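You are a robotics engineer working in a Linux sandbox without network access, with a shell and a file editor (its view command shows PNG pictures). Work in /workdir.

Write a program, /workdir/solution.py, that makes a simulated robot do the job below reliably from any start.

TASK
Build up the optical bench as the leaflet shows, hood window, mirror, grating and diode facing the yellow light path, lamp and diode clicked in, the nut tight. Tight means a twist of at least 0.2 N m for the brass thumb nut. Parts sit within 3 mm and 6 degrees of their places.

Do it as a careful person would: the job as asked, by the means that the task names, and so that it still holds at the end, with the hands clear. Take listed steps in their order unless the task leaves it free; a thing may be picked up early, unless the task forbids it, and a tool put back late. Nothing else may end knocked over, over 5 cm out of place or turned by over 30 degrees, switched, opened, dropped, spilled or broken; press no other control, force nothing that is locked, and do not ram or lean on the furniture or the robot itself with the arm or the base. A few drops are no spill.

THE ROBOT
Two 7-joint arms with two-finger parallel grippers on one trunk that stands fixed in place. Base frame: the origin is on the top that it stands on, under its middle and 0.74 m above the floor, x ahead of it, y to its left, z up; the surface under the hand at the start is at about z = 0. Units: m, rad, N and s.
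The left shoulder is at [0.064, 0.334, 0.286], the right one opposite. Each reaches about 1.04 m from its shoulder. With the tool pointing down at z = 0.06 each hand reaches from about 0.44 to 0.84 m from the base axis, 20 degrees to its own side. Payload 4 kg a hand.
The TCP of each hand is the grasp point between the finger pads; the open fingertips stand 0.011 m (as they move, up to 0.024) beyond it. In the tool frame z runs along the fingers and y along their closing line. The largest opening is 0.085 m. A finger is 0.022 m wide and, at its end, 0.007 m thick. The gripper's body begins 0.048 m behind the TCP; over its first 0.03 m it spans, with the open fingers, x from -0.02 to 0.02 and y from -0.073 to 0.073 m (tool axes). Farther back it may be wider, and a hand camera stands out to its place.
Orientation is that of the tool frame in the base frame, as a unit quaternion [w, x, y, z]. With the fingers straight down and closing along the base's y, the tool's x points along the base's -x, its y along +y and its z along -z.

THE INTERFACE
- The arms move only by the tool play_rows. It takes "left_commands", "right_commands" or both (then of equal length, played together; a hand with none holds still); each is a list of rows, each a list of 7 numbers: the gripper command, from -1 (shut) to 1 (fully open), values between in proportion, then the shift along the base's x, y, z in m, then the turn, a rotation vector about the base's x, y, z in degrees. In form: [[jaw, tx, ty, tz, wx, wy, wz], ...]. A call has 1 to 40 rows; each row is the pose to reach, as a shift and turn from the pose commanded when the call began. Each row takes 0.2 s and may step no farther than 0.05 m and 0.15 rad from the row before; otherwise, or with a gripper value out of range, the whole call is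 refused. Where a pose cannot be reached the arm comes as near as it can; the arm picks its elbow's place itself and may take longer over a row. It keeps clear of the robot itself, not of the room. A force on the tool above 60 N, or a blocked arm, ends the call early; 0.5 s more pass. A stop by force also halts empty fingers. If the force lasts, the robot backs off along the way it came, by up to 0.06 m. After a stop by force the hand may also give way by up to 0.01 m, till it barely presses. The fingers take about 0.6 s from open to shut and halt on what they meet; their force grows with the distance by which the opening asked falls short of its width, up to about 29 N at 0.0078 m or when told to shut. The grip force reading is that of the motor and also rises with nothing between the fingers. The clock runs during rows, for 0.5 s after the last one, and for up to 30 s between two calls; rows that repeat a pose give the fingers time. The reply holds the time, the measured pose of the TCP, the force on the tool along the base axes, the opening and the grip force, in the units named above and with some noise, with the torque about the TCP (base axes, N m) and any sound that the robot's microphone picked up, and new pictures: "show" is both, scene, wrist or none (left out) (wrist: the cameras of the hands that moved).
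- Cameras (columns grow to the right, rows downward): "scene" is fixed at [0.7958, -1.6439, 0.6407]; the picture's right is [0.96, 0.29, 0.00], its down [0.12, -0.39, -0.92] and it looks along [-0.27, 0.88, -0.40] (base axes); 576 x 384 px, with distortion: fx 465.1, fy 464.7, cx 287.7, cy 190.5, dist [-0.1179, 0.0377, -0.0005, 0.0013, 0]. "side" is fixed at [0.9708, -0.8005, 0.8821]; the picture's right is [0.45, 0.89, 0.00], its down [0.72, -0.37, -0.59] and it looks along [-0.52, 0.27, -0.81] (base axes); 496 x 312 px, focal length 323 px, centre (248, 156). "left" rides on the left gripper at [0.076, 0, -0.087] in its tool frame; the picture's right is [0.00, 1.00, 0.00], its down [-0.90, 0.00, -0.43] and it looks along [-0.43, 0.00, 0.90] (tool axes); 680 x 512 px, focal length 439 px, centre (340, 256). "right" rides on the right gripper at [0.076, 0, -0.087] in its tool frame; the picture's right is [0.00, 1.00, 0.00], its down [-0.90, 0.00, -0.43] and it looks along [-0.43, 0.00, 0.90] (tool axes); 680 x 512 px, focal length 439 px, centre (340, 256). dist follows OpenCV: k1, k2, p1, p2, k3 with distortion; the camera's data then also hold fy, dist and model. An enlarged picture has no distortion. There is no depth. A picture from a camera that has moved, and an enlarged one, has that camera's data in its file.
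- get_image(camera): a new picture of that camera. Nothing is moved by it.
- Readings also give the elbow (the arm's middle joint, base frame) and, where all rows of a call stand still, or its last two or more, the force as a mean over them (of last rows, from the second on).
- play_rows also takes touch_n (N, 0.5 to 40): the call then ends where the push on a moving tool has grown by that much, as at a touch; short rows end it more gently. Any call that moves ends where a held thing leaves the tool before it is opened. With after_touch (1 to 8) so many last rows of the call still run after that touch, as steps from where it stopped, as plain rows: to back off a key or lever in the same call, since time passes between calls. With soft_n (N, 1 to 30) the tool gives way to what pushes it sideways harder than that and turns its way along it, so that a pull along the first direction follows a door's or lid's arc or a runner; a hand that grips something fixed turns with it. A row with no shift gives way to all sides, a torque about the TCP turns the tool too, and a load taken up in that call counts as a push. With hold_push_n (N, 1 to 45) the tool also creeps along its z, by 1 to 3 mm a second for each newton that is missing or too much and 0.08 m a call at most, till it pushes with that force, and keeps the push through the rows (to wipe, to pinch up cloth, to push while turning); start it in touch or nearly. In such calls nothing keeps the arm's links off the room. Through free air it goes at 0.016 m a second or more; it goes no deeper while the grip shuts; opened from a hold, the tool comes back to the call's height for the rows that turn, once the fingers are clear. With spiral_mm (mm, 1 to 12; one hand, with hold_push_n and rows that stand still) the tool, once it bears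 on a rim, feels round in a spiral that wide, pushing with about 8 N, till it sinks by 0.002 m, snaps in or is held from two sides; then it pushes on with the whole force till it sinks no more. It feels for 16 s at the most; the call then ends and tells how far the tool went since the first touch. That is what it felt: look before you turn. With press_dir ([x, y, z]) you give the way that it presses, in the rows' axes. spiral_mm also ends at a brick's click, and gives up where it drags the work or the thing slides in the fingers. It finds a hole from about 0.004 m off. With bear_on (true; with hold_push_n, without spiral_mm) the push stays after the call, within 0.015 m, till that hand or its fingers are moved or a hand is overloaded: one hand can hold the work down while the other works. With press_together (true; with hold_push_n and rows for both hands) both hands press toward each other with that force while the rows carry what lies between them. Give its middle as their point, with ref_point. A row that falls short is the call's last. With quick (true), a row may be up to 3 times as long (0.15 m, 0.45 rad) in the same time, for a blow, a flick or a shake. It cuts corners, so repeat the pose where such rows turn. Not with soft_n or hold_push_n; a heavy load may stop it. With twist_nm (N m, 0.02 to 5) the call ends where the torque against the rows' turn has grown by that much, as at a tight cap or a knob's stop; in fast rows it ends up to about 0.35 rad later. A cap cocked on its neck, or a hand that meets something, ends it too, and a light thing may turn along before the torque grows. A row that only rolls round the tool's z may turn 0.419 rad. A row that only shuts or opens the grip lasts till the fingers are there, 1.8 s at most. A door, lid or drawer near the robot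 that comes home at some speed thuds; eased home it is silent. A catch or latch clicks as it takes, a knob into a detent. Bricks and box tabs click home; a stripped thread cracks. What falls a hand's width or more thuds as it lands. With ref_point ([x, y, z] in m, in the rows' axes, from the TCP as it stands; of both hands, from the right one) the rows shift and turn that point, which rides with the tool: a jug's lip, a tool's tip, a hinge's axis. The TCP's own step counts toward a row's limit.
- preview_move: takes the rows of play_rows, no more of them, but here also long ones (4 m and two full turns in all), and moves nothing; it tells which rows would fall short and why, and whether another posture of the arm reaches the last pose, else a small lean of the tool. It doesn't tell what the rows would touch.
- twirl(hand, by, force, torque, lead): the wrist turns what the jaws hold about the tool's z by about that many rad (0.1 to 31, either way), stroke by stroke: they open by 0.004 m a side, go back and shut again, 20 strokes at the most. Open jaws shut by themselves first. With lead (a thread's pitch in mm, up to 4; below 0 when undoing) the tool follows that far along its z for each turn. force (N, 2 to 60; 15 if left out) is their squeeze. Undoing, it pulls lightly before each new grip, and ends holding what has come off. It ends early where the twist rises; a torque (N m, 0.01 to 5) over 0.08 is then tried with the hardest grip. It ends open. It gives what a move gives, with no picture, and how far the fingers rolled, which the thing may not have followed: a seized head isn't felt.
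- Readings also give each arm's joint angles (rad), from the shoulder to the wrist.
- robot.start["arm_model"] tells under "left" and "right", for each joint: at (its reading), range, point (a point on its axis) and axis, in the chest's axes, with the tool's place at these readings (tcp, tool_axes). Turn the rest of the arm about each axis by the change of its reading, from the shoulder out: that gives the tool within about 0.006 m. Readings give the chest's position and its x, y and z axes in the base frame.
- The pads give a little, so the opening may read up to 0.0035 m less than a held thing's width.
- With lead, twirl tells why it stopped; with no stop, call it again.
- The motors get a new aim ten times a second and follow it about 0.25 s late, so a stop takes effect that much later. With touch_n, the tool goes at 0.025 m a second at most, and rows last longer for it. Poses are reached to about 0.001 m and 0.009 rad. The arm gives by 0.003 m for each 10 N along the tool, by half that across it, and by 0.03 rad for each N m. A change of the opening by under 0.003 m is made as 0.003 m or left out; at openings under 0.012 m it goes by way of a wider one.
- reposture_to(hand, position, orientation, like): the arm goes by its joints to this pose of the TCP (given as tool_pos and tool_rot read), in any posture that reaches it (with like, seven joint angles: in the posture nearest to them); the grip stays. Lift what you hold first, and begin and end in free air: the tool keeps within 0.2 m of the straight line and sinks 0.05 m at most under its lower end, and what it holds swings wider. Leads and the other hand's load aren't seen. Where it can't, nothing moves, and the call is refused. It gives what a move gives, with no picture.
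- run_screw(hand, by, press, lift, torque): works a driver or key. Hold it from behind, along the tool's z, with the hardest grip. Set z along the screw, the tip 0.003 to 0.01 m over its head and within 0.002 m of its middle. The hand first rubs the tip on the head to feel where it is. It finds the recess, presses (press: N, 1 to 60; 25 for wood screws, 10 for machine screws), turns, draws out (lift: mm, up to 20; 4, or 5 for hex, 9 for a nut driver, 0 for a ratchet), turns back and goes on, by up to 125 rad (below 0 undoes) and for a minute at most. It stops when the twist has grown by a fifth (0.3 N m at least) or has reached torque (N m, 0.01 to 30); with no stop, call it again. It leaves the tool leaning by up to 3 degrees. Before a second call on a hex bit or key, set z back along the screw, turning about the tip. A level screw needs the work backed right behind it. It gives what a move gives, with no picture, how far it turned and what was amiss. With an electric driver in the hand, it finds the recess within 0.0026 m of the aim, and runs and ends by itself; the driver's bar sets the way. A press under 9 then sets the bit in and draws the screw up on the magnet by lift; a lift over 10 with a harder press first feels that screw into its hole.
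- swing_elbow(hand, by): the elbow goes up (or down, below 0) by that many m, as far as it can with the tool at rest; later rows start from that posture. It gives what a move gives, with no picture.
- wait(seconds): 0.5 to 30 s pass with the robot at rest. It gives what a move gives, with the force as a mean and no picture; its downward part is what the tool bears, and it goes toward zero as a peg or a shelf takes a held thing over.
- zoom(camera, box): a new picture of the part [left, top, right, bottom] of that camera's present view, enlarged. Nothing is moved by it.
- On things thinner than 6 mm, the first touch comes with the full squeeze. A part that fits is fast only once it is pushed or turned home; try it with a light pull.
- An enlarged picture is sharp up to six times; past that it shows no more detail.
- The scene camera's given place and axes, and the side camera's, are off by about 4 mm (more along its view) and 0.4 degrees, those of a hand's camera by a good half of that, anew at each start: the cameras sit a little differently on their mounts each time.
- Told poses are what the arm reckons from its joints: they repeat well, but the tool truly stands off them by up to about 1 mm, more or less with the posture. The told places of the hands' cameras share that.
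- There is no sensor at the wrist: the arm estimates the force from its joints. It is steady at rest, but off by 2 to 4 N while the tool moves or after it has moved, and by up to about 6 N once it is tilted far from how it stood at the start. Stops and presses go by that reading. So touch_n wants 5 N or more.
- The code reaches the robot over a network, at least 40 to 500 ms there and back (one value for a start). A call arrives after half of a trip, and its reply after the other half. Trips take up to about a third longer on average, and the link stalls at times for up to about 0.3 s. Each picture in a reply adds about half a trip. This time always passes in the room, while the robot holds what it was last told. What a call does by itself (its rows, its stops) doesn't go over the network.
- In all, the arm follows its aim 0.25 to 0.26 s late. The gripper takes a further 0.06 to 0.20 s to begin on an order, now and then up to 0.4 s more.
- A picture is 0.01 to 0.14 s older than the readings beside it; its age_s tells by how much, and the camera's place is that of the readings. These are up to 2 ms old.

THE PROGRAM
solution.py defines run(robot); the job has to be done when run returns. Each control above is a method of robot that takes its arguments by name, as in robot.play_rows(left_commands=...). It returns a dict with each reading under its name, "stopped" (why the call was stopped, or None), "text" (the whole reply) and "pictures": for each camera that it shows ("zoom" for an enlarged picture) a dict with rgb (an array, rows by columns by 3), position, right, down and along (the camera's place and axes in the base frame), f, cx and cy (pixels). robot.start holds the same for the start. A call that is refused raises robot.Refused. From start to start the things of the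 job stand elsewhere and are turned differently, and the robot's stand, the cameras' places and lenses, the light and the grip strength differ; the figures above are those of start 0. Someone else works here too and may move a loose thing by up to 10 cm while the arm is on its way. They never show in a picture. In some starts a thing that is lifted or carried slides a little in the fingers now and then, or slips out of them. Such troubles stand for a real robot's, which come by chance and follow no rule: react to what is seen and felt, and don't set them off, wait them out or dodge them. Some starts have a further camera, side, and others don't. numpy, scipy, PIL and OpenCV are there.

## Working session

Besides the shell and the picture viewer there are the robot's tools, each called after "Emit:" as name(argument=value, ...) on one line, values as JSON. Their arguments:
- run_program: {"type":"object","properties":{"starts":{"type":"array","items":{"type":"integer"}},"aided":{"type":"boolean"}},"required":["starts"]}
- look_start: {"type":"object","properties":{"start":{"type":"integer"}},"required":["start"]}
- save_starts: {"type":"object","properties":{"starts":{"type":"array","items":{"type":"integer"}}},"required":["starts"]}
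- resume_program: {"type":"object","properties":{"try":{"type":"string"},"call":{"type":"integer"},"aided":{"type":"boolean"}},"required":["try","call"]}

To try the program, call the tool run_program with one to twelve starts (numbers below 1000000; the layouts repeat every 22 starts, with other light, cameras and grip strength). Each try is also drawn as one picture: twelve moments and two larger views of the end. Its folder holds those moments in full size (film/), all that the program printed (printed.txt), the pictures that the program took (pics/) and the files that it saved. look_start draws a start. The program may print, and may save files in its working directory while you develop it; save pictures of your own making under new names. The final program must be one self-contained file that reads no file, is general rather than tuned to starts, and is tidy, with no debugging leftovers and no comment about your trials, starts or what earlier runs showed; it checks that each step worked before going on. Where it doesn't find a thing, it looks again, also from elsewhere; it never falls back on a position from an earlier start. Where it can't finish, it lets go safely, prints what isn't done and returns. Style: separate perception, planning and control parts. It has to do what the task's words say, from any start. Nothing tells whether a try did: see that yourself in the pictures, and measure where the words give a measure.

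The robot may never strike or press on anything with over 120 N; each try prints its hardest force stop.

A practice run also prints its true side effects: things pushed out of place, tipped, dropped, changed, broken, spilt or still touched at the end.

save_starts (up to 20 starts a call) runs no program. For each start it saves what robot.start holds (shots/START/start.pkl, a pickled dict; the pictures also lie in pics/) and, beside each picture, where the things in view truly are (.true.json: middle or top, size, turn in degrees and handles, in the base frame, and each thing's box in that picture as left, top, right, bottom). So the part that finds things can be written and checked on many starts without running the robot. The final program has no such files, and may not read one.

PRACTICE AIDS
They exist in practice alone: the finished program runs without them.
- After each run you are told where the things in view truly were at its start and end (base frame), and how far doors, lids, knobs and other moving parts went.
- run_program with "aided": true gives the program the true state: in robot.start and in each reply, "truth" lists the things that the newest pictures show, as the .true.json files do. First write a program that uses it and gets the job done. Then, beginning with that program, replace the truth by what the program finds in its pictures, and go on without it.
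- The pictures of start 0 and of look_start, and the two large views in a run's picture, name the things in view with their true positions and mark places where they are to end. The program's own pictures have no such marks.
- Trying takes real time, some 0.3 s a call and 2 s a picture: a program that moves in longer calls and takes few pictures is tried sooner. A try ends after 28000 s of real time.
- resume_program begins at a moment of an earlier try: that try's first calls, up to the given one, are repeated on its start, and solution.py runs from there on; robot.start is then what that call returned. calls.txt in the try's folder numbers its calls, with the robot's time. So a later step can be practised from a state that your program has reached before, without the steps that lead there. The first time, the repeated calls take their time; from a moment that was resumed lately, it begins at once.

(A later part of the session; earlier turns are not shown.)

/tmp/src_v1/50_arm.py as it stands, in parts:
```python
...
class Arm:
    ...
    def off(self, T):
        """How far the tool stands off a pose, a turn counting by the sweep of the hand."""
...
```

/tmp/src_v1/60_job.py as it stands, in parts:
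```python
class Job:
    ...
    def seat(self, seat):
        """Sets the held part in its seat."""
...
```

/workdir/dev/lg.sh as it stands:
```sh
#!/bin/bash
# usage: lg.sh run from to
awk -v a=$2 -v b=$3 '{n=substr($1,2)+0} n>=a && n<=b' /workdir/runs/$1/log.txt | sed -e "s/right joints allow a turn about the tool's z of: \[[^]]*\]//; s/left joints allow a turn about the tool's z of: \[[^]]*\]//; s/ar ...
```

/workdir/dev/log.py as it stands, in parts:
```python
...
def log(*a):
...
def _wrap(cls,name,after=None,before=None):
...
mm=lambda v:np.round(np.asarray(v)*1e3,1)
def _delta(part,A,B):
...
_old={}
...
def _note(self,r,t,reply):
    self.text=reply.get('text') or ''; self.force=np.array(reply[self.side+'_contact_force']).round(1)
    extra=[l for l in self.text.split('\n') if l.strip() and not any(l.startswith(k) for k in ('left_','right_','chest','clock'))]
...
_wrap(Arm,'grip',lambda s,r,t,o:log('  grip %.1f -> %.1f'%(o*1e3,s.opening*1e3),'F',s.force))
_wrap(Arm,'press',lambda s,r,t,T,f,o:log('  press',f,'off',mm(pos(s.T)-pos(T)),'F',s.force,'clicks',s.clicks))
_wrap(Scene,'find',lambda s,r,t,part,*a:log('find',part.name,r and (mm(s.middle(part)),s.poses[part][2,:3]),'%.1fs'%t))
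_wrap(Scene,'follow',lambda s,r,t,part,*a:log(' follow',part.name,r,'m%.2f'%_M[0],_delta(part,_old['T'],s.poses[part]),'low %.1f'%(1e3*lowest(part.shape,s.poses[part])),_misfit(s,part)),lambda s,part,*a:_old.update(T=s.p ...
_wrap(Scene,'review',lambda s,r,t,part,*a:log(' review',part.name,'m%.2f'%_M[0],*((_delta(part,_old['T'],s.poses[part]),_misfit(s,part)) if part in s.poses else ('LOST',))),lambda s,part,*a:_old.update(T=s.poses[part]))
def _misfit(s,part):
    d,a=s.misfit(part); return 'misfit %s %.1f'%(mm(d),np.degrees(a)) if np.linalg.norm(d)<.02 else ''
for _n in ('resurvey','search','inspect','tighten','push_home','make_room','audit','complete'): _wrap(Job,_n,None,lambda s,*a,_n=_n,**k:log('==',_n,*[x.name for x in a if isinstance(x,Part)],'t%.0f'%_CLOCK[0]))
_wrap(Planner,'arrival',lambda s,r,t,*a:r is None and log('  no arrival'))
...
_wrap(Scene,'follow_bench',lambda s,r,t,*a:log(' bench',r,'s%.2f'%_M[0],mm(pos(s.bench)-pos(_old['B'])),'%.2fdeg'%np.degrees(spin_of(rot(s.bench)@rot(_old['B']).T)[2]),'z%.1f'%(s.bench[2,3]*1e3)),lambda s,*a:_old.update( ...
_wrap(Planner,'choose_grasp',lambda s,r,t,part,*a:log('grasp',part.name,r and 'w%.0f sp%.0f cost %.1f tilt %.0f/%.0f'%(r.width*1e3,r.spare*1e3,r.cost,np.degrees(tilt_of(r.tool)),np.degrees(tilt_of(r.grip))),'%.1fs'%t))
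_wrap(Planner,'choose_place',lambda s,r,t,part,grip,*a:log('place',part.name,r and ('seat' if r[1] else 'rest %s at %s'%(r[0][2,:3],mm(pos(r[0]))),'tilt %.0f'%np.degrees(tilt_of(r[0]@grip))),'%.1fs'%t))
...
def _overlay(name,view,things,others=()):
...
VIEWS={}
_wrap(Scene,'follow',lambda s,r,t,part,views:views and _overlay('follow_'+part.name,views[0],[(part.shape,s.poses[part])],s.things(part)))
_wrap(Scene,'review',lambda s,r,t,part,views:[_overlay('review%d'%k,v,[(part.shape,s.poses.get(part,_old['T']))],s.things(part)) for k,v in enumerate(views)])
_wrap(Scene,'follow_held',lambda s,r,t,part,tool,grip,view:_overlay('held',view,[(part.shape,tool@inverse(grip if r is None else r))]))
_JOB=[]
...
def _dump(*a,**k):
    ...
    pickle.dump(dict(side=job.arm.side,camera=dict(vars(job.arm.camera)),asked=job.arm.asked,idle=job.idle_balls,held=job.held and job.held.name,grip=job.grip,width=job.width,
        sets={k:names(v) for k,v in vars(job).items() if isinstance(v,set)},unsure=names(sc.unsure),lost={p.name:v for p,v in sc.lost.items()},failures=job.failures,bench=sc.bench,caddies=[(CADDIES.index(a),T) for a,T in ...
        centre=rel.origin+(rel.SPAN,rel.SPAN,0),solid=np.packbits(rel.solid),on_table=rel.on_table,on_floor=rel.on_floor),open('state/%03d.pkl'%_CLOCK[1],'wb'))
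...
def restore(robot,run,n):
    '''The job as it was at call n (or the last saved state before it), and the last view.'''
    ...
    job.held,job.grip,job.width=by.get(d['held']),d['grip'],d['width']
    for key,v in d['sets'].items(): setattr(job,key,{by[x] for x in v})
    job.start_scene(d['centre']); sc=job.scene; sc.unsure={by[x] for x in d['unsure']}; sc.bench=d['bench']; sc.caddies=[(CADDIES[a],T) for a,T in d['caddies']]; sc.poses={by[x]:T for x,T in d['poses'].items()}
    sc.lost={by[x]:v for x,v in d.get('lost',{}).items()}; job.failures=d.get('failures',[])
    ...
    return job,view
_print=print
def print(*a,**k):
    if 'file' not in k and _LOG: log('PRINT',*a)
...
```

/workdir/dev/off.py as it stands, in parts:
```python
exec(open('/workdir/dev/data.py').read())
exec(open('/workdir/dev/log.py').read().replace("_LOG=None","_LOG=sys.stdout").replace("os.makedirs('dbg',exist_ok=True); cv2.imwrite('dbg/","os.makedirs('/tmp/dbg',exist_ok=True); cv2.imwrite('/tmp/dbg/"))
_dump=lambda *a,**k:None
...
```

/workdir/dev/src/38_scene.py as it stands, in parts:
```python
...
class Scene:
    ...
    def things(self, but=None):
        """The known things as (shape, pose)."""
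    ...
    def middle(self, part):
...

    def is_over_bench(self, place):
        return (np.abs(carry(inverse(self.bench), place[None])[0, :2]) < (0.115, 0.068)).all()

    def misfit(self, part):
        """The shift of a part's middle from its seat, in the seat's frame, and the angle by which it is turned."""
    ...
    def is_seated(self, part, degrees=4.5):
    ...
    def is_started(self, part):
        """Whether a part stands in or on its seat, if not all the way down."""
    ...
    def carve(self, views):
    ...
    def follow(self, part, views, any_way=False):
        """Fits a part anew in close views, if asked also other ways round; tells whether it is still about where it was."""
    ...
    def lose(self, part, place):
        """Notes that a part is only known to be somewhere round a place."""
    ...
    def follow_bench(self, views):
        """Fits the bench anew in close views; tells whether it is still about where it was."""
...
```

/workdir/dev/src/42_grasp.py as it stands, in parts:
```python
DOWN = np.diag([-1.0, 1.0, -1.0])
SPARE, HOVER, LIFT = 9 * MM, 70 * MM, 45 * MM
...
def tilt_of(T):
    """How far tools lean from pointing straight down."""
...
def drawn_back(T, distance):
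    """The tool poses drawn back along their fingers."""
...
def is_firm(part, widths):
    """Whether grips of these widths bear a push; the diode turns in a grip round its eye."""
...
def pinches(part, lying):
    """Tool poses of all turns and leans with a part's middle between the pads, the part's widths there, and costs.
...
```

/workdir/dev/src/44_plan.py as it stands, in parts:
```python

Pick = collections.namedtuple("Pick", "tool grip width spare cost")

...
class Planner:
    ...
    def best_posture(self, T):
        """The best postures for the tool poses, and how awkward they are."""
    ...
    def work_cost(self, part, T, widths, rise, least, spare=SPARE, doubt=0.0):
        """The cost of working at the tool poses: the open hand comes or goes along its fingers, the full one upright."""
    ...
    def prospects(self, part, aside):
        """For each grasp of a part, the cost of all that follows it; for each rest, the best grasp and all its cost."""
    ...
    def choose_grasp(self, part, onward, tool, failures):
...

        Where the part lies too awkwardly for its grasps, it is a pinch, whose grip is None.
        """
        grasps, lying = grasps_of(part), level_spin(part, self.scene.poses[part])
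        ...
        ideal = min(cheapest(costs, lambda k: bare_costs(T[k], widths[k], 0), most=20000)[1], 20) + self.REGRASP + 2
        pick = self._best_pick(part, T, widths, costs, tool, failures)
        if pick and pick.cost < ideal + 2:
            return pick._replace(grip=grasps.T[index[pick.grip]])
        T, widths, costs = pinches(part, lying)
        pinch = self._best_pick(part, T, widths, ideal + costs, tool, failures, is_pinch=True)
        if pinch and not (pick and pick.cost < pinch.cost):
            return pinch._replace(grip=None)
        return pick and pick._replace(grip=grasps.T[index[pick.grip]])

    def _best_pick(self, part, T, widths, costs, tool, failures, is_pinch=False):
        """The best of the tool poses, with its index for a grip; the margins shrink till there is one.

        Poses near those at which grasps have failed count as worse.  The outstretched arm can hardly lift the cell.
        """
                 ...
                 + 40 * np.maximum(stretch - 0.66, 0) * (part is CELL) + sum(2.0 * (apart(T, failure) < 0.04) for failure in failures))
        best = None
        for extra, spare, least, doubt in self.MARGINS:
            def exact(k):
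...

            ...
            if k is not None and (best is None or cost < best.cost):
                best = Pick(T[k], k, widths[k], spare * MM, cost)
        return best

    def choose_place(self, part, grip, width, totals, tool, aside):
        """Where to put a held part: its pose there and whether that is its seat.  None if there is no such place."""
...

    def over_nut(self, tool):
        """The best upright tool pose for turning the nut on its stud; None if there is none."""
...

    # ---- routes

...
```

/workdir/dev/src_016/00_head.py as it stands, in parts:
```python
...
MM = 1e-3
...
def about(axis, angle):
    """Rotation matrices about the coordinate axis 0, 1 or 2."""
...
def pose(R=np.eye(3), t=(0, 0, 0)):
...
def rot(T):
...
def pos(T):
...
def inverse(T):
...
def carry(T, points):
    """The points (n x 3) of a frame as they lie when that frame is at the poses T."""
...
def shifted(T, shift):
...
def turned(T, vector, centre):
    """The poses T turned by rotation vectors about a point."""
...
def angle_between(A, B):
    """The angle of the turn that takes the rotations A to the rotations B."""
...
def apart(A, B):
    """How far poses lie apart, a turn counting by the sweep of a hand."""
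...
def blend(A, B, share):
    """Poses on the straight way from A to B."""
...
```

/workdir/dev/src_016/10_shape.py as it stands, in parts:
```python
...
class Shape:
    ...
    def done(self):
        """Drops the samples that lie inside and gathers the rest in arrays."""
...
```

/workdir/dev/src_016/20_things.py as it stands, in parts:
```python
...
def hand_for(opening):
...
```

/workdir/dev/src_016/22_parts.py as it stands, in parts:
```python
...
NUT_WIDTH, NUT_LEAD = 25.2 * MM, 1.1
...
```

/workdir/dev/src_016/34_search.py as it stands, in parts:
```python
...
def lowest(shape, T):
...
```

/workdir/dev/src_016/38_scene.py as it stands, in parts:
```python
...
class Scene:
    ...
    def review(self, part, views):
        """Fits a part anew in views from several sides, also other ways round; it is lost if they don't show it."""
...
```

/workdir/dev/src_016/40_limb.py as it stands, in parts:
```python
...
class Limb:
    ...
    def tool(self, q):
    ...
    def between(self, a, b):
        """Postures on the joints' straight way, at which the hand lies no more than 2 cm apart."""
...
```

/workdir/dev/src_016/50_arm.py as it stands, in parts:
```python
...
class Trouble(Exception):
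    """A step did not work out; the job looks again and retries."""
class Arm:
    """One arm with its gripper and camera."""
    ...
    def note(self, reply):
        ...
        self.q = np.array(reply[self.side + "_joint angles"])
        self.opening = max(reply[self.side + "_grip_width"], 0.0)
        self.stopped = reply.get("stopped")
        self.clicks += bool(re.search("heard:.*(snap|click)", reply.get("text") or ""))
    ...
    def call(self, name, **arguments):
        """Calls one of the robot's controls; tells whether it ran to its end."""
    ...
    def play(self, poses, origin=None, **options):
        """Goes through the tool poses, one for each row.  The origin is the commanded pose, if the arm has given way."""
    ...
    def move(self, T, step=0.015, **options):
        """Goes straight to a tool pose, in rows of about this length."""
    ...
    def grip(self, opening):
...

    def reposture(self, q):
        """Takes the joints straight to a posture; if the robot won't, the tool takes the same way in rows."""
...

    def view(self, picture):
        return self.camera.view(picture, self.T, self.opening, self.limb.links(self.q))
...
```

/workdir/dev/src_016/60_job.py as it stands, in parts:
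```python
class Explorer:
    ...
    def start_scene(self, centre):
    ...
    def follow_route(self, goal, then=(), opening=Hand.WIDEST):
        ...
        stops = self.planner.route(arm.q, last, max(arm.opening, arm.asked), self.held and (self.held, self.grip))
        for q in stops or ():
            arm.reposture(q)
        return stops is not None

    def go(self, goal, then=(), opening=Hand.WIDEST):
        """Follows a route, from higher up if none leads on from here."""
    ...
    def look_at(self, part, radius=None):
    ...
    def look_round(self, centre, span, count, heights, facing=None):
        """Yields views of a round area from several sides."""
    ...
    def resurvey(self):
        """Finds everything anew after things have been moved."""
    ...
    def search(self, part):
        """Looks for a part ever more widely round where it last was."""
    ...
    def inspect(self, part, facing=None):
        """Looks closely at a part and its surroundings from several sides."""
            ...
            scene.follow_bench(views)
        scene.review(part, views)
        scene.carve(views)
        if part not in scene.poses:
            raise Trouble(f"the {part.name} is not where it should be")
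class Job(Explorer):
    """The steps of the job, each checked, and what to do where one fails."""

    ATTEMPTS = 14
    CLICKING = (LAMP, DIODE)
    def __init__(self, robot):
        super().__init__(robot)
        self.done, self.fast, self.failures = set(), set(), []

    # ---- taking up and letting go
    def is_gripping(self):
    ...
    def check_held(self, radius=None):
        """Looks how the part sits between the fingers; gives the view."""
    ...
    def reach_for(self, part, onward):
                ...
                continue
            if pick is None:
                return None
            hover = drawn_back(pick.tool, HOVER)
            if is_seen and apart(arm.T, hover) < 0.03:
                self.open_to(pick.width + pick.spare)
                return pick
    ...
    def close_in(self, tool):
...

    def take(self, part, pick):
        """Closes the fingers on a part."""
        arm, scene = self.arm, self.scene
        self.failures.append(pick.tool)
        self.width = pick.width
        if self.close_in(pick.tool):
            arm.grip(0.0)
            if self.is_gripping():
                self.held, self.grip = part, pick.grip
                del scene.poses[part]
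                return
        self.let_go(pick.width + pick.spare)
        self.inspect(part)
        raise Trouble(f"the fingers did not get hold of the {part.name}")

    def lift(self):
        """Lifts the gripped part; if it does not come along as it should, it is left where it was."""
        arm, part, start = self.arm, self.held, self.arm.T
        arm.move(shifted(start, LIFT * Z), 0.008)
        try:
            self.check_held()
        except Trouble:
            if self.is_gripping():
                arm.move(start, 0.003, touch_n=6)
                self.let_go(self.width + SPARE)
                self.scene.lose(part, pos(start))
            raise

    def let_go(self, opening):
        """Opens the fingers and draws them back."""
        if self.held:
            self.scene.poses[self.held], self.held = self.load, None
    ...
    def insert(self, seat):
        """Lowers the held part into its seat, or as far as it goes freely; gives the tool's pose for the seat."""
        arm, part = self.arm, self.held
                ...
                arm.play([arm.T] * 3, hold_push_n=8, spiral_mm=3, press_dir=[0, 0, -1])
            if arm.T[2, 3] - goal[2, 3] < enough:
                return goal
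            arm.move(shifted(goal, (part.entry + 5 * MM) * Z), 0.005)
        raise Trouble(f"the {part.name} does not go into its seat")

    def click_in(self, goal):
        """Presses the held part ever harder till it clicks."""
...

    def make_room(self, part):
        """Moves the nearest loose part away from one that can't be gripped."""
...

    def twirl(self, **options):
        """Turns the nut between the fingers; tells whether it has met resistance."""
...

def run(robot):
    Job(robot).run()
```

```bash
cd /workdir; python3 - <<'E'
p='dev/src/44_plan.py'; s=open(p).read()
s=s.replace('''        pick = self._best_pick(part, T, widths, costs, tool, failures)
        if pick and pick.cost < ideal + 2:
            return pick._replace(grip=grasps.T[index[pick.grip]])
        T, widths, costs = pinches(part, lying)
        pinch = self._best_pick(part, T, widths, ideal + costs, tool, failures, is_pinch=True)
        if pinch and not (pick and pick.cost < pinch.cost):
            return pinch._replace(grip=None)
        return pick and pick._replace(grip=grasps.T[index[pick.grip]])

    def _best_pick(self, part, T, widths, costs, tool, failures, is_pinch=False):
        """The best of the tool poses, with its index for a grip; the margins shrink till there is one.
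''','''        pick = self._best_pick(part, T, widths, costs, tool, failures)
        if pick is None or pick.cost > ideal + 2:
            T, widths, costs = pinches(part, lying)
            pick = self._best_pick(part, T, widths, ideal + costs, tool, failures, pick, is_pinch=True)
        return pick

    def _best_pick(self, part, T, widths, costs, tool, failures, best=None, is_pinch=False):
        """The best pick at one of the tool poses, unless the given one is better; the margins shrink till there is one.
''')
s=s.replace('''        Where the part lies too awkwardly for its grasps, it is a pinch, whose grip is None.
''','''        Where the part lies too awkwardly for its grasps, it is a pinch.
''')
s=s.replace('''        best = None
        for extra, spare, least, doubt in self.MARGINS:''','''        for extra, spare, least, doubt in self.MARGINS:''')
s=s.replace("best = Pick(T[k], k, widths[k], spare * MM, cost)","best = Pick(T[k], widths[k], spare * MM, cost, is_pinch)")
s=s.replace('"tool grip width spare cost")','"tool width spare cost is_pinch")')
old=s[s.index("    def over_nut(self, tool):"):s.index("    # ---- routes")]
new='''    def round_nut(self, tool):
        """The tool poses of a stroke that turns the nut on its stud, or None.  A hand that can stand upright needs but one."""
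        stud = pos(self.scene.bench @ NUT.seat)
        for lean, sweep in ((0, 0), (0.35, 1.6), (0.5, 1.6), (0.65, 1.6), (0.5, 1.0), (0.65, 1.0), (0.8, 1.0)):
            R = (about(2, np.arange(24) * np.pi / 12)[:, None] @ about(1, np.unique([lean, -lean])) @ DOWN).reshape(-1, 3, 3)
            height = 4.5 * MM + 7 * MM * np.sin(lean) if sweep else 4 * MM + self.scene.misfit(NUT)[0][2]
            T = drawn_back(pose(R, stud + 8 * MM * R[:, :, 2] * (1, 1, 0) + height * Z), hand_for(NUT_WIDTH).tip)
            strokes = turned(T, -np.linspace(0, sweep, 1 + int(3 * sweep))[:, None, None] * Z, stud)
            costs = np.max([self.work_cost(NUT, T, NUT_WIDTH, 0.0, -MM) for T in strokes], 0) + 0.3 * angle_between(R, rot(tool))
            costs[np.abs(np.diff(self.best_posture(strokes)[0], axis=0)).max((0, 2), initial=0) > 2] = np.inf
            if np.isfinite(costs.min()):
                return strokes[:, costs.argmin()]
        return None

'''
s=s.replace(old,new)
open(p,'w').write(s)

p='dev/src/50_arm.py'; s=open(p).read()
s=s.replace('''        self.opening = max(reply[self.side + "_grip_width"], 0.0)
''','''        self.opening, self.force = max(reply[self.side + "_grip_width"], 0.0), np.array(reply[self.side + "_contact_force"])
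''')
old=s[s.index("    def reposture(self, q):"):s.index("    def view(self, picture):")]
new='''    def reposture(self, q, enough=0.012):
        """Takes the joints straight to a posture; if the robot won't, the tool takes the same way in rows."""
        T = self.limb.tool(q)
        *xyz, w = Rotation.from_matrix(rot(T)).as_quat().tolist()
        for _ in range(3):
            try:
                self.call("reposture_to", hand=self.side, position=pos(T).tolist(), orientation=[w, *xyz], like=q.tolist())
            except Trouble:
                rows = self.limb.tool(self.limb.between(self.q, q))
                all(self.play(piece) for piece in np.array_split(rows, len(rows) // 40 + 1))
            if self.stopped or apart(self.T, T) < 0.012:
                break
        if self.stopped or apart(self.T, T) > enough:
            raise Trouble(self.stopped or "a move fell short")

    def press(self, force):
        """Pushes straight down, ever harder up to a force or till there is a click, and eases off; tells whether there was one.

        The commanded pose goes on below the true one, the way that the arm gives.
        """
        start, origin, clicks = self.T, self.T, self.clicks
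        for depth in np.arange(3, 19, 2) * MM:
            goal = shifted(start, -depth * (Z + start[2, 2] * rot(start)[:, 2]) / 2)
            origin = goal if self.play([blend(origin, goal, 0.5), goal, goal], origin) else self.T
            if self.stopped or self.clicks > clicks or self.force[2] > force or start[2, 3] - self.T[2, 3] > 6 * MM:
                break
        self.play(blend(origin, shifted(self.T, 0.3 * MM * Z), [0.5, 1, 1]), origin)
        return self.clicks > clicks

'''
s=s.replace(old,new)
open(p,'w').write(s)

p='dev/src/60_job.py'; s=open(p).read()
s=s.replace('''        for q in stops or ():
            arm.reposture(q)
''','''        for q in stops or ():
            arm.reposture(q, 0.012 if q is stops[-1] else 0.05)
''')
s=s.replace('''        scene.review(part, views)
        scene.carve(views)
''','''        if not scene.follow(part, views, any_way=True):
            scene.lose(part, centre)
        scene.carve(views)
''')
s=s.replace('''        self.done, self.fast, self.failures = set(), set(), []
''','''        self.done, self.failures = set(), []
        self.attempts, self.pushes = collections.Counter(), collections.Counter()
''')
old=s[s.index("    def take(self, part, pick):"):s.index("    def let_go(self, opening):")]
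new='''    def take(self, part, pick):
        """Closes the fingers on a part."""
        arm, scene = self.arm, self.scene
        self.failures.append(pick.tool)
        if self.close_in(pick.tool):
            arm.grip(0.0)
            self.width = max(arm.opening, 5.5 * MM) if pick.is_pinch else pick.width
            if self.is_gripping():
                self.held, self.grip = part, inverse(scene.poses.pop(part)) @ pick.tool
                return
        self.let_go(pick.width + pick.spare)
        self.inspect(part)
        raise Trouble(f"the fingers did not get hold of the {part.name}")

    def lift(self, is_pinched):
        """Lifts the gripped part; if it does not come along as it should, it is left where it was."""
        arm, part, start = self.arm, self.held, self.arm.T
        for _ in range(3):
            if arm.move(shifted(start, LIFT * Z), 0.008) or not self.is_gripping():
                break
        try:
            if not is_pinched:
                self.check_held()
        except Trouble:
            if self.is_gripping():
                arm.move(start, 0.003, touch_n=6)
                self.let_go(self.width + SPARE)
                self.scene.lose(part, pos(start))
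            raise

'''
s=s.replace(old,new)
old=s[s.index("    def click_in(self, goal):"):s.index("    def make_room(self, part):")]
new='''    def click_in(self):
        """Presses the held part ever harder till it clicks."""
        self.pushes[self.held] += 1
        if self.arm.press(40):
            self.done.add(self.held)
            self.scene.fast.add(self.held)

    def is_placed(self, part):
        """Whether a part sits as it should when it is first let go; only its fingers can set the hood's turn."""
        if part in (*self.CLICKING, NUT):
            return self.scene.is_started(part)
        return self.scene.is_seated(part, 2.8 if part is HOOD and self.attempts[HOOD] < 6 else 4.5)

    def confirm(self, part):
        """Looks whether a part that has been let go is in its seat."""
        scene, view = self.scene, self.look_at(part, 0.05)
        scene.follow_bench([view])
        if part in scene.fast:
            scene.poses[part] = scene.bench @ part.seat
        elif part is HOOD:
            self.inspect(part, scene.bench[:3, 0])
        elif not (scene.follow(part, [view]) and self.is_placed(part)):
            self.inspect(part)
        if not self.is_placed(part):
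            raise Trouble(f"the {part.name} does not sit right")
        if part not in (*self.CLICKING, NUT) or self.pushes[part] > 3 and scene.is_seated(part):
            self.done.add(part)

    def move_part(self, part, aside=False):
        """Takes a part up and puts it in its seat, or down again in a way that leads there; tells whether it can be gripped."""
        scene, aside = self.scene, aside or part in self.scene.unsure
        onward, totals = self.planner.prospects(part, aside)
        pick = self.reach_for(part, onward)
        if pick is None:
            return False
        self.take(part, pick)
        self.lift(pick.is_pinch)
        if pick.is_pinch:
            self.free_hand()
            return True
        choice = self.planner.choose_place(part, self.grip, self.width, totals, self.arm.T, aside)
        if choice is None:
            raise Trouble(f"there is no place for the {part.name}")
        place, is_seat = choice
        if not is_seat:
            self.set_down(place)
            return True
        self.insert(inverse(scene.bench) @ place)
        if part in self.CLICKING and is_firm(part, self.width):
            self.click_in()
        self.let_go(self.width + SPARE)
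        self.confirm(part)
        return True

'''
s=s.replace(old,new)
s=s.replace('''        """Lowers the held part into its seat, or as far as it goes freely; gives the tool's pose for the seat."""''','''        """Lowers the held part into its seat, or as far as it goes freely."""''')
s=s.replace('''            if arm.T[2, 3] - goal[2, 3] < enough:
                return goal
''','''            if arm.T[2, 3] - goal[2, 3] < enough:
                return
''')
s=s.replace('''        if pick is None:
            raise Trouble(f"the {part.name} can't be gripped in its seat")
        self.take(part, pick)
        self.click_in(shifted(pick.tool, -2 * MM * Z))
''','''        if pick is None:
            raise Trouble(f"the {part.name} can't be gripped in its seat")
        self.take(part, pick)
        self.click_in()
''')
old=s[s.index("    def twirl(self, **options):"):s.index("def run(robot):")]
new='''    def twirl(self):
        """Turns the nut between the upright fingers; tells whether it has borne the tightening twist."""
        def resists(**options):
            return not self.arm.call("twirl", hand=self.arm.side, **options)

        return (any(resists(by=31, force=15, lead=NUT_LEAD) for _ in range(6))
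                and any(resists(by=0.6, torque=torque) for torque in (0.35, 0.3, 0.27)))

    def wind(self, stroke):
        """Turns the nut in strokes of the leaning hand round the stud; tells whether it has borne the tightening twist."""
        arm, stops = self.arm, 0
        sweep, shares = angle_between(*rot(stroke[[0, -1]])), np.linspace(0, 1, 17)[:, None]
        rows = shifted(turned(stroke[0], -sweep * shares * Z, pos(self.scene.bench @ NUT.seat)), -0.5 * MM * shares * Z)
        for _ in range(int(80 / sweep)):
            arm.grip(0.0)
            stops = 0 if arm.play(rows[1:], twist_nm=0.25) else stops + 1
            arm.grip(NUT_WIDTH + SPARE)
            if stops == 3:
                return True
            arm.play([*rows[apart(rows, arm.T).argmin()::-1], rows[0]])
        return False

    def tighten(self):
        """Runs the nut down its stud and tightens it."""
        arm, scene = self.arm, self.scene
        stroke = self.planner.round_nut(arm.T)
        if stroke is None:
            raise Trouble("the hand can't get round the nut")
        self.go(drawn_back(stroke[0], HOVER), stroke, NUT_WIDTH + SPARE)
        view, bench = self.look_at(NUT, 0.05), scene.bench
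        scene.follow_bench([view])
        if NUT not in scene.fast and not (scene.follow(NUT, [view]) and scene.is_started(NUT)):
            self.inspect(NUT)
            raise Trouble("the nut is not on its stud")
        stroke = scene.bench @ inverse(bench) @ stroke
        if not self.close_in(stroke[0]):
            self.let_go(NUT_WIDTH + SPARE)
            raise Trouble("the fingers did not get round the nut")
        scene.fast.update((CELL, NUT))
        is_tight = self.wind(stroke) if len(stroke) > 1 else self.twirl()
        self.let_go(arm.opening)
        self.inspect(NUT)
        if not (is_tight and scene.is_seated(NUT)):
            raise Trouble("the nut is not tight yet")
        self.done.add(NUT)

    # ---- the whole job

    def audit(self):
        """Looks the bench over; parts that have left their seats count as not done."""
        scene = self.scene
        views = list(self.look_round(pos(scene.bench) + 0.035 * Z, 0.11, 3, (0.16, 0.26)))
        if not (views and scene.follow_bench(views)):
            self.resurvey()
        for part in (part for part in PARTS if part in self.done - scene.fast):
            if part in scene.poses and not (views and scene.follow(part, views) and scene.is_seated(part)):
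                with contextlib.suppress(Trouble):
                    self.inspect(part)
            if not scene.is_seated(part):
                self.done.discard(part)

    def advance(self, part):
        """Takes the next step toward having a part in its seat."""
        scene = self.scene
        if part not in scene.poses:
            fell_at = scene.lost.get(part)
            self.search(part)
            if any(place is not None and scene.is_over_bench(place, 0.03) for place in (fell_at, scene.middle(part))):
                self.audit()
        elif part is NUT and scene.is_started(part):
            self.tighten()
        elif part in self.CLICKING and scene.is_started(part):
            self.push_home(part)
        elif not self.move_part(part):
            self.make_room(part)
        if len(self.done) == len(PARTS):
            self.audit()

    def attempt(self, step, *arguments):
        """Takes a step; after any trouble the hand is freed.  Tells whether the step went through."""
        try:
            step(*arguments)
            return True
        except Exception as trouble:
            print(f"Trying again: {trouble}.")
            with contextlib.suppress(Exception):
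                self.free_hand()
            return False

    def run(self):
        missing, last = list(PARTS), None
        if any(self.attempt(self.survey) for _ in range(2)):
            while missing and self.attempts[missing[0]] < self.ATTEMPTS:
                if missing[0] is not last:
                    last, self.failures = missing[0], []
                self.attempts[last] += 1
                self.attempt(self.advance, last)
                missing = [part for part in PARTS if part not in self.done]
        if self.arm:
            self.attempt(self.arm.rise, self.HIGH)
        print("Not done: " + ", ".join(part.name for part in missing) if missing else "The bench is built up.")


'''
s=s.replace(old,new)
s=s.replace("    ATTEMPTS = 14","    ATTEMPTS = 20")
open(p,'w').write(s)

p='dev/src/38_scene.py'; s=open(p).read()
s=s.replace('''    def is_over_bench(self, place):
        return (np.abs(carry(inverse(self.bench), place[None])[0, :2]) < (0.115, 0.068)).all()''','''    def is_over_bench(self, place, margin=0.0):
        return (np.abs(carry(inverse(self.bench), place[None])[0, :2]) - margin < (0.115, 0.068)).all()''')
open(p,'w').write(s)

p='dev/log.py'; s=open(p).read()
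s=s.replace("_wrap(Arm,'press',lambda s,r,t,T,f,o:log('  press',f,'off',mm(pos(s.T)-pos(T)),'F',s.force,'clicks',s.clicks))",
"""_PR=[]
_wrap(Arm,'press',lambda s,r,t,f:log('  press',r,'went',mm(pos(s.T)-pos(_old['P'])),'F',[float(x) for x in _PR]),lambda s,f:(_old.update(P=s.T),_PR.clear()))""")
s=s.replace("self.force=np.array(reply[self.side+'_contact_force']).round(1)","_PR.append(self.force[2]); del _PR[:-12]")
a=s.index("_wrap(Scene,'follow',lambda s,r,t,part,*a:log"); b=s.index("def _misfit")
s=s[:a]+"""_wrap(Scene,'follow',lambda s,r,t,part,v,any_way=False:log(' review' if any_way else ' follow',part.name,r,'m%.2f'%_merit(part.shape,s.poses[part][None],v,s.things(part),.5*MM)[0] if v else '',_delta(part,_old['T'],s.poses[part]),'low %.1f'%(1e3*lowest(part.shape,s.poses[part])),_misfit(s,part)),lambda s,part,*a,**k:_old.update(T=s.poses[part]))
"""+s[b:]
s=s.replace("'make_room','audit','complete')","'make_room','audit','advance','wind','free_hand')")
s=s.replace("r and 'w%.0f sp%.0f cost %.1f tilt %.0f/%.0f'%(r.width*1e3,r.spare*1e3,r.cost,np.degrees(tilt_of(r.tool)),np.degrees(tilt_of(r.grip)))","r and 'w%.0f sp%.0f cost %.1f tilt %.0f/%.0f%s'%(r.width*1e3,r.spare*1e3,r.cost,np.degrees(tilt_of(r.tool)),np.degrees(tilt_of(inverse(s.scene.poses[part])@r.tool)),' PINCH'*r.is_pinch)")
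a=s.index("_wrap(Scene,'follow',lambda s,r,t,part,views:views and"); b=s.index("_wrap(Scene,'follow_held',lambda s,r,t,part,tool")
s=s[:a]+"""_wrap(Scene,'follow',lambda s,r,t,part,views,any_way=False:[_overlay(('review%d'%k if any_way else 'follow_'+part.name),v,[(part.shape,s.poses[part])],s.things(part)) for k,v in enumerate(views[:3 if any_way else 1])])
"""+s[b:]
s=s.replace("unsure=names(sc.unsure),","unsure=names(sc.unsure),fast=names(sc.fast),")
s=s.replace("    for key,v in d['sets'].items(): setattr(job,key,{by[x] for x in v})\n    job.start_scene(d['centre']); sc=job.scene;","    job.done={by[x] for x in d['sets']['done']}\n    job.start_scene(d['centre']); sc=job.scene; sc.fast={by[x] for x in d.get('fast',d['sets'].get('fast'))};")
s=s.replace("_print=print\n","""_att=Job.attempt
def _attempt(self,step,*a):
    def traced(*a):
        try: step(*a)
        except Trouble: raise
        except Exception: log('BUG',traceback.format_exc()); raise
    return _att(self,traced,*a)
Job.attempt=_attempt
_pl=Arm.play
def _play(self,poses,origin=None,**o):
    r=_pl(self,poses,origin,**o)
    if 'twist_nm' in o: log('  stroke','left %.2f'%angle_between(rot(self.T),rot(poses[-1])),'F',self.force,'w%.1f'%(self.opening*1e3),re.findall(self.side+'_ft_torque: (.*)',self.text),(self.stopped or '')[:70])
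    return r
Arm.play=_play
_print=print
""")
open(p,'w').write(s)
E
sed -i 's/^_dump=lambda.*$/_dump=lambda *a,**k:None\nprint=_print/' dev/off.py
cat > /tmp/t4.py <<'E'
exec(open('/workdir/dev/off.py').read())
def views_at(run,n,count=3):
    ks=sorted(int(f[:-4]) for f in os.listdir(f'/workdir/runs/{run}/state')); out=[]
    for k in [k for k in ks if k<=n][::-1]:
        job,v=restore(None,run,k)
        if v is not None: out.append((job,v))
        if len(out)==count: break
    job=out[-1][0]
    for j,v in out: v.camera=job.arm.camera
    return job,[v for j,v in out][::-1]
if __name__=='__main__':
  for run,n,part in (('016_start24',514,NUT),('016_start29',541,NUT),('016_start29',274,SLIT),('016_start29',219,SLIT),('016_start23',277,DIODE),('016_start26',108,HOOD),('016_start22',77,HOOD),('016_start25',291,NUT)):
    job,vs=views_at(run,n); t=time.time(); job.scene.follow_bench(vs); job.scene.follow(part,vs,any_way=True); print(run,n,time.time()-t)
E
OMP_NUM_THREADS=1 python3 /tmp/t4.py
```

```text
[510]  bench True s0.78 [ 0.1 -0.7  0. ] 0.03deg z-0.1
[510]  review nut True m1.21 [-0.4 -0.2 -6.7] 2.1deg low 48.6 misfit [ 0.   0.2 -0.3] 0.0
016_start24 514 0.8912694454193115
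[537]  bench True s0.69 [-1.5  0.3 -0.2] -0.07deg z-0.6
[537]  review nut True m1.13 [-0.6 -0.5 -7.6] 2.2deg low 48.2 misfit [-0.1  0.1 -0.2] 0.0
016_start29 541 0.9061341285705566
[270]  bench True s0.75 [-0.3  0.5 -0.5] 0.00deg z-0.8
[270]  review slit True m0.71 [-1.   1.8 -0.3] 178.5deg low 13.6 misfit [ 0.4  0.5 -0.6] 1.1
016_start29 274 0.8314681053161621
[215]  bench True s0.68 [ 0.9  0.4 -0.2] 0.10deg z-0.6
[215]  review slit False m-0.09 [0. 0. 0.] 0.0deg low 6.6 
016_start29 219 0.4825894832611084
[273]  bench True s0.73 [ 0.6 -0.1  0.6] -0.05deg z0.6
[273]  review diode False m0.01 [0. 0. 0.] 0.0deg low 18.5 misfit [6.8 2.8 3. ] 2.3
016_start23 277 0.735231876373291
[104]  bench True s0.80 [0.3 0.5 0.2] -0.04deg z-0.0
[104]  review hood True m0.97 [0.4 0.3 0.1] 3.4deg low 15.1 misfit [ 0.6 -0.6  0.1] 3.5
016_start26 108 2.8287575244903564
[73]  bench True s0.81 [-0.3 -0.1 -0.2] 0.06deg z-0.4
[73]  review hood True m1.01 [-0.7 -0.3 -0.3] 1.4deg low 14.6 misfit [-0.5  0.1 -0. ] 1.5
016_start22 77 2.8502864837646484
[287]  bench False s0.00 [0. 0. 0.] 0.00deg z-0.1
[287]  review nut False m-0.48 [0. 0. 0.] 0.0deg low 0.0 
016_start25 291 0.44187021255493164
```

```bash
cd /workdir; dev/lg.sh 016_start23 225 290 150 | grep -v "  go q" | head -50; echo ......; dev/lg.sh 016_start29 176 285 150 | grep -v "  go q" | grep -v "  grip\|bench" | head -60
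```

```text
[230]  review diode m1.57 [ 1.   0.4 -0.3] 0.3deg 
[230] grasp diode w14 sp9 cost 11.7 tilt 16/103 1.0s
[231]   grip 23.0 -> 22.7 F [-1.9  0.2  1. ]
[233]  follow diode True m1.53 [-0.5 -0.7 -1. ] 2.0deg low 8.0 
[233] grasp diode w14 sp9 cost 11.2 tilt 15/103 0.9s
[236]   move touch=8 off [0.9 0.1 0.5] F [-2.5  0.4  0.8] w22.4 
[237]   grip 0.0 -> 14.0 F [-2.6  0.5  1. ]
[239]  held diode m0.97 [-0.   0.8 -0.8] rot [ 0.  0. -0.]
[239] place diode ('rest [ 0.99  0.   -0.11] at [ 596.7 -774.3    6.1]', 'tilt 10') 2.2s
[242]  held diode m1.01 [-0.2  0.7 -0.2] rot [ 0.  0. -0.]
[244]   move touch=6 off [0.6 0.1 2.5] F [-1.3  2.6  3.8] w14.0 
[245]   grip 23.0 -> 22.7 F [-1.7  1.7  0. ]
[246] grasp diode w14 sp9 cost 6.1 tilt 66/41 0.0s
[249]  follow diode True m1.58 [ 0.7 -1.6  0. ] 2.0deg low 1.5 
[249] grasp diode w14 sp9 cost 5.1 tilt 64/41 0.1s
[252]   move touch=8 off [-0.1 -0.5  0.4] F [-4.  -1.5  2.2] w22.7 
[253]   grip 0.0 -> 13.5 F [-3.4  0.6  2. ]
[255]  held diode m1.03 [ 1.3  1.3 -0.5] rot [-0.  0.  0.]
[255] place diode ('seat', 'tilt 41') 0.0s
[258]  held diode m1.02 [-0.1 -0.1 -0. ] rot [0. 0. 0.]
[258]  bench True s0.73 [-1.  -1.5 -0.6] 0.05deg z-0.0
[260]  held diode m0.90 [-0.4  0.3 -0.3] rot [ 0. -0.  0.]
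[260]  bench True s0.70 [-0.3  0.1 -0.2] -0.03deg z-0.2
[262]   move touch=8 off [ 0.4 -0.7  7.5] F [0.9 1.8 2.6] w13.5 the force on the tool changed 
[264]  held diode m0.88 [ 0.1 -0.3  0.1] rot [ 0. -0. -0.]
[264]  bench True s0.69 [ 0.1 -0.1  0.1] -0.01deg z-0.1
[266]   move touch=8 off [ 1.1 -0.4  6.6] F [ 1.6 -0.9  2.4] w13.5 the force on the tool changed 
[268]   grip 23.0 -> 23.2 F [1.1 1.1 1.3]
[270]  bench True s0.69 [-0.1  0.1  0.1] -0.01deg z0.1
[270]  follow diode False m0.40 [0. 0. 0.] 0.0deg low 18.0 misfit [6.8 2.8 3. ] 2.3
[270] == inspect diode t696
[271]   grip 85.2 -> 85.3 F [ 2.7 -0.1  1.3]
[277]  bench True s0.73 [ 0.6 -0.1  0.6] -0.05deg z0.6
[277]  review diode m0.16 LOST
[277] PRINT Trying again: the diode is not where it should be.
[277] == search diode t707
[283] find diode ([ 397.1, -634.3,   36.1]), [-0.68, -0.18,  0.71])) 0.8s
[283] grasp diode w30 sp9 cost 6.3 tilt 23/23 0.0s
[284]   grip 39.0 -> 38.9 F [-0.5  1.  -0.1]
[286]  follow diode True m0.54 [-5.7  2.6  0.1] 8.1deg low 16.9 misfit [ 4.7 -1.2 -1.4] 41.2
[286] grasp diode w30 sp9 cost 6.0 tilt 19/23 0.2s
[289]   move touch=8 off [0.3 0.  0.1] F [0.7 1.9 0.6] w38.9 
[290]   grip 0.0 -> 30.0 F [2.7 2.7 2. ]
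......
[182] find lens ([ 475.7, -573.1,   38.2]), [-0.56, -0.46,  0.69])) 0.5s
[182] grasp lens w30 sp9 cost 2.9 tilt 28/30 0.1s
[185]  follow lens True m1.67 [ 0.5 -0.4 -0. ] 2.0deg low 13.8 misfit [-11.    2.    4.2] 47.9
[185] grasp lens w30 sp9 cost 2.5 tilt 28/30 0.2s
[188]   move touch=8 off [ 0.5  0.2 -0.2] F [ 0.1 -0.8  0.8] w38.8 
[191]  held lens m1.43 [-0.4  0.9  0.9] rot [-0.  0.  0.]
[191] place lens ('seat', 'tilt 30') 0.0s
[194]  held lens m1.42 [-0.3  0.3 -0.4] rot [0. 0. 0.]
[196]  held lens m1.39 [ 0.2 -0.2  0.3] rot [ 0. -0.  0.]
[198]   move touch=8 off [-0.5  0.1  0.1] F [-2.7  1.6  2.9] w30.0 
[201]  follow lens True m1.42 [-0.2  0.2  0.1] 0.8deg low 13.8 misfit [-0.8 -0.2 -0.7] 0.7
[201] == complete slit t480
[201] grasp slit w32 sp9 cost 1.3 tilt 0/0 0.1s
[206]  follow slit True m0.43 [ 2.1  0.6 -0. ] 9.2deg low 6.6 
[206] grasp slit w32 sp9 cost 0.7 tilt 5/8 0.2s
[209]   move touch=8 off [ 0.  -0.  -0.3] F [ 0.  -0.6  2.8] w40.8 
[212] == inspect slit t505
[219]  review slit m0.02 LOST
[219] PRINT Trying again: the slit is not where it should be.
[219] == search slit t513
[225] find slit ([ 386.1, -462.9,   13.5]), [ 0.99,  0.02, -0.17])) 0.7s
[225] grasp slit w32 sp9 cost 8.1 tilt 40/60 0.4s
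[225] == inspect slit t525
[231]  review slit m1.83 [ 0.3 -0.5  0.1] 1.3deg 
[231] grasp slit w32 sp9 cost 8.1 tilt 40/60 0.5s
[234]  follow slit True m1.56 [-1.6  1.2 -0.1] 1.4deg low 6.6 
[234] grasp slit w32 sp9 cost 7.5 tilt 41/60 0.3s
[237]   move touch=8 off [-0.7 -0.5  0.9] F [-0.4 -1.6  1.2] w41.2 
[240]  held slit m1.35 [0.8 1.1 0.9] rot [ 0. -0.  0.]
[240] place slit ('rest [0. 0. 1.] at [ 555.9 -445.6    0. ]', 'tilt 60') 1.5s
[244]  held slit m1.47 [-0.1 -0.2  0.1] rot [-0. -0. -0.]
[246]   move touch=6 off [0.3 0.  1.6] F [-0.9 -1.6  2. ] w32.0 
[248] grasp slit w32 sp9 cost 1.3 tilt 8/8 0.0s
[251]  follow slit True m1.13 [ 0.2  0.7 -0. ] 1.0deg low 1.0 
[251] grasp slit w32 sp9 cost 0.7 tilt 7/8 0.2s
[254]   move touch=8 off [-0.1 -0.6  0.8] F [ 0.1 -0.4  0.4] w40.8 
[257]  held slit m1.34 [-0.2  0.7  2.4] rot [-0. -0.  0.]
[257] place slit ('seat', 'tilt 8') 0.0s
[260]  held slit m1.39 [0.  0.3 0. ] rot [-0.  0.  0.]
[262]  held slit m1.34 [-0.   0.1 -0.1] rot [-0. -0.  0.]
[264]   move touch=8 off [-0.   0.2  0.7] F [-0.4 -1.6  1.8] w32.0 
[267]  follow slit True m1.00 [ 1.6 -2.  -0. ] 6.0deg low 13.8 misfit [ 2.4  0.1 -0.3] 6.2
[267] == inspect slit t613
[274]  review slit m0.78 [-0.8  1.6 -0.8] 178.3deg misfit [ 0.7  0.6 -1.1] 178.7
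[274] PRINT Trying again: the slit does not sit right.
[274] grasp slit w6 sp9 cost 8.2 tilt 46/135 0.1s
[274] == inspect slit t623
[280]  review slit m0.88 [ 0.3 -0.6  1.2] 177.4deg misfit [1.4 0.4 0.1] 3.7
[280] grasp slit w32 sp9 cost 1.3 tilt 4/0 0.2s
[284]  follow slit True m1.06 [ 0.6 -1.2 -0. ] 3.7deg low 14.3 misfit [2.7 0.1 0.1] 6.3
[284] grasp slit w32 sp9 cost 0.6 tilt 6/0 0.2s
```

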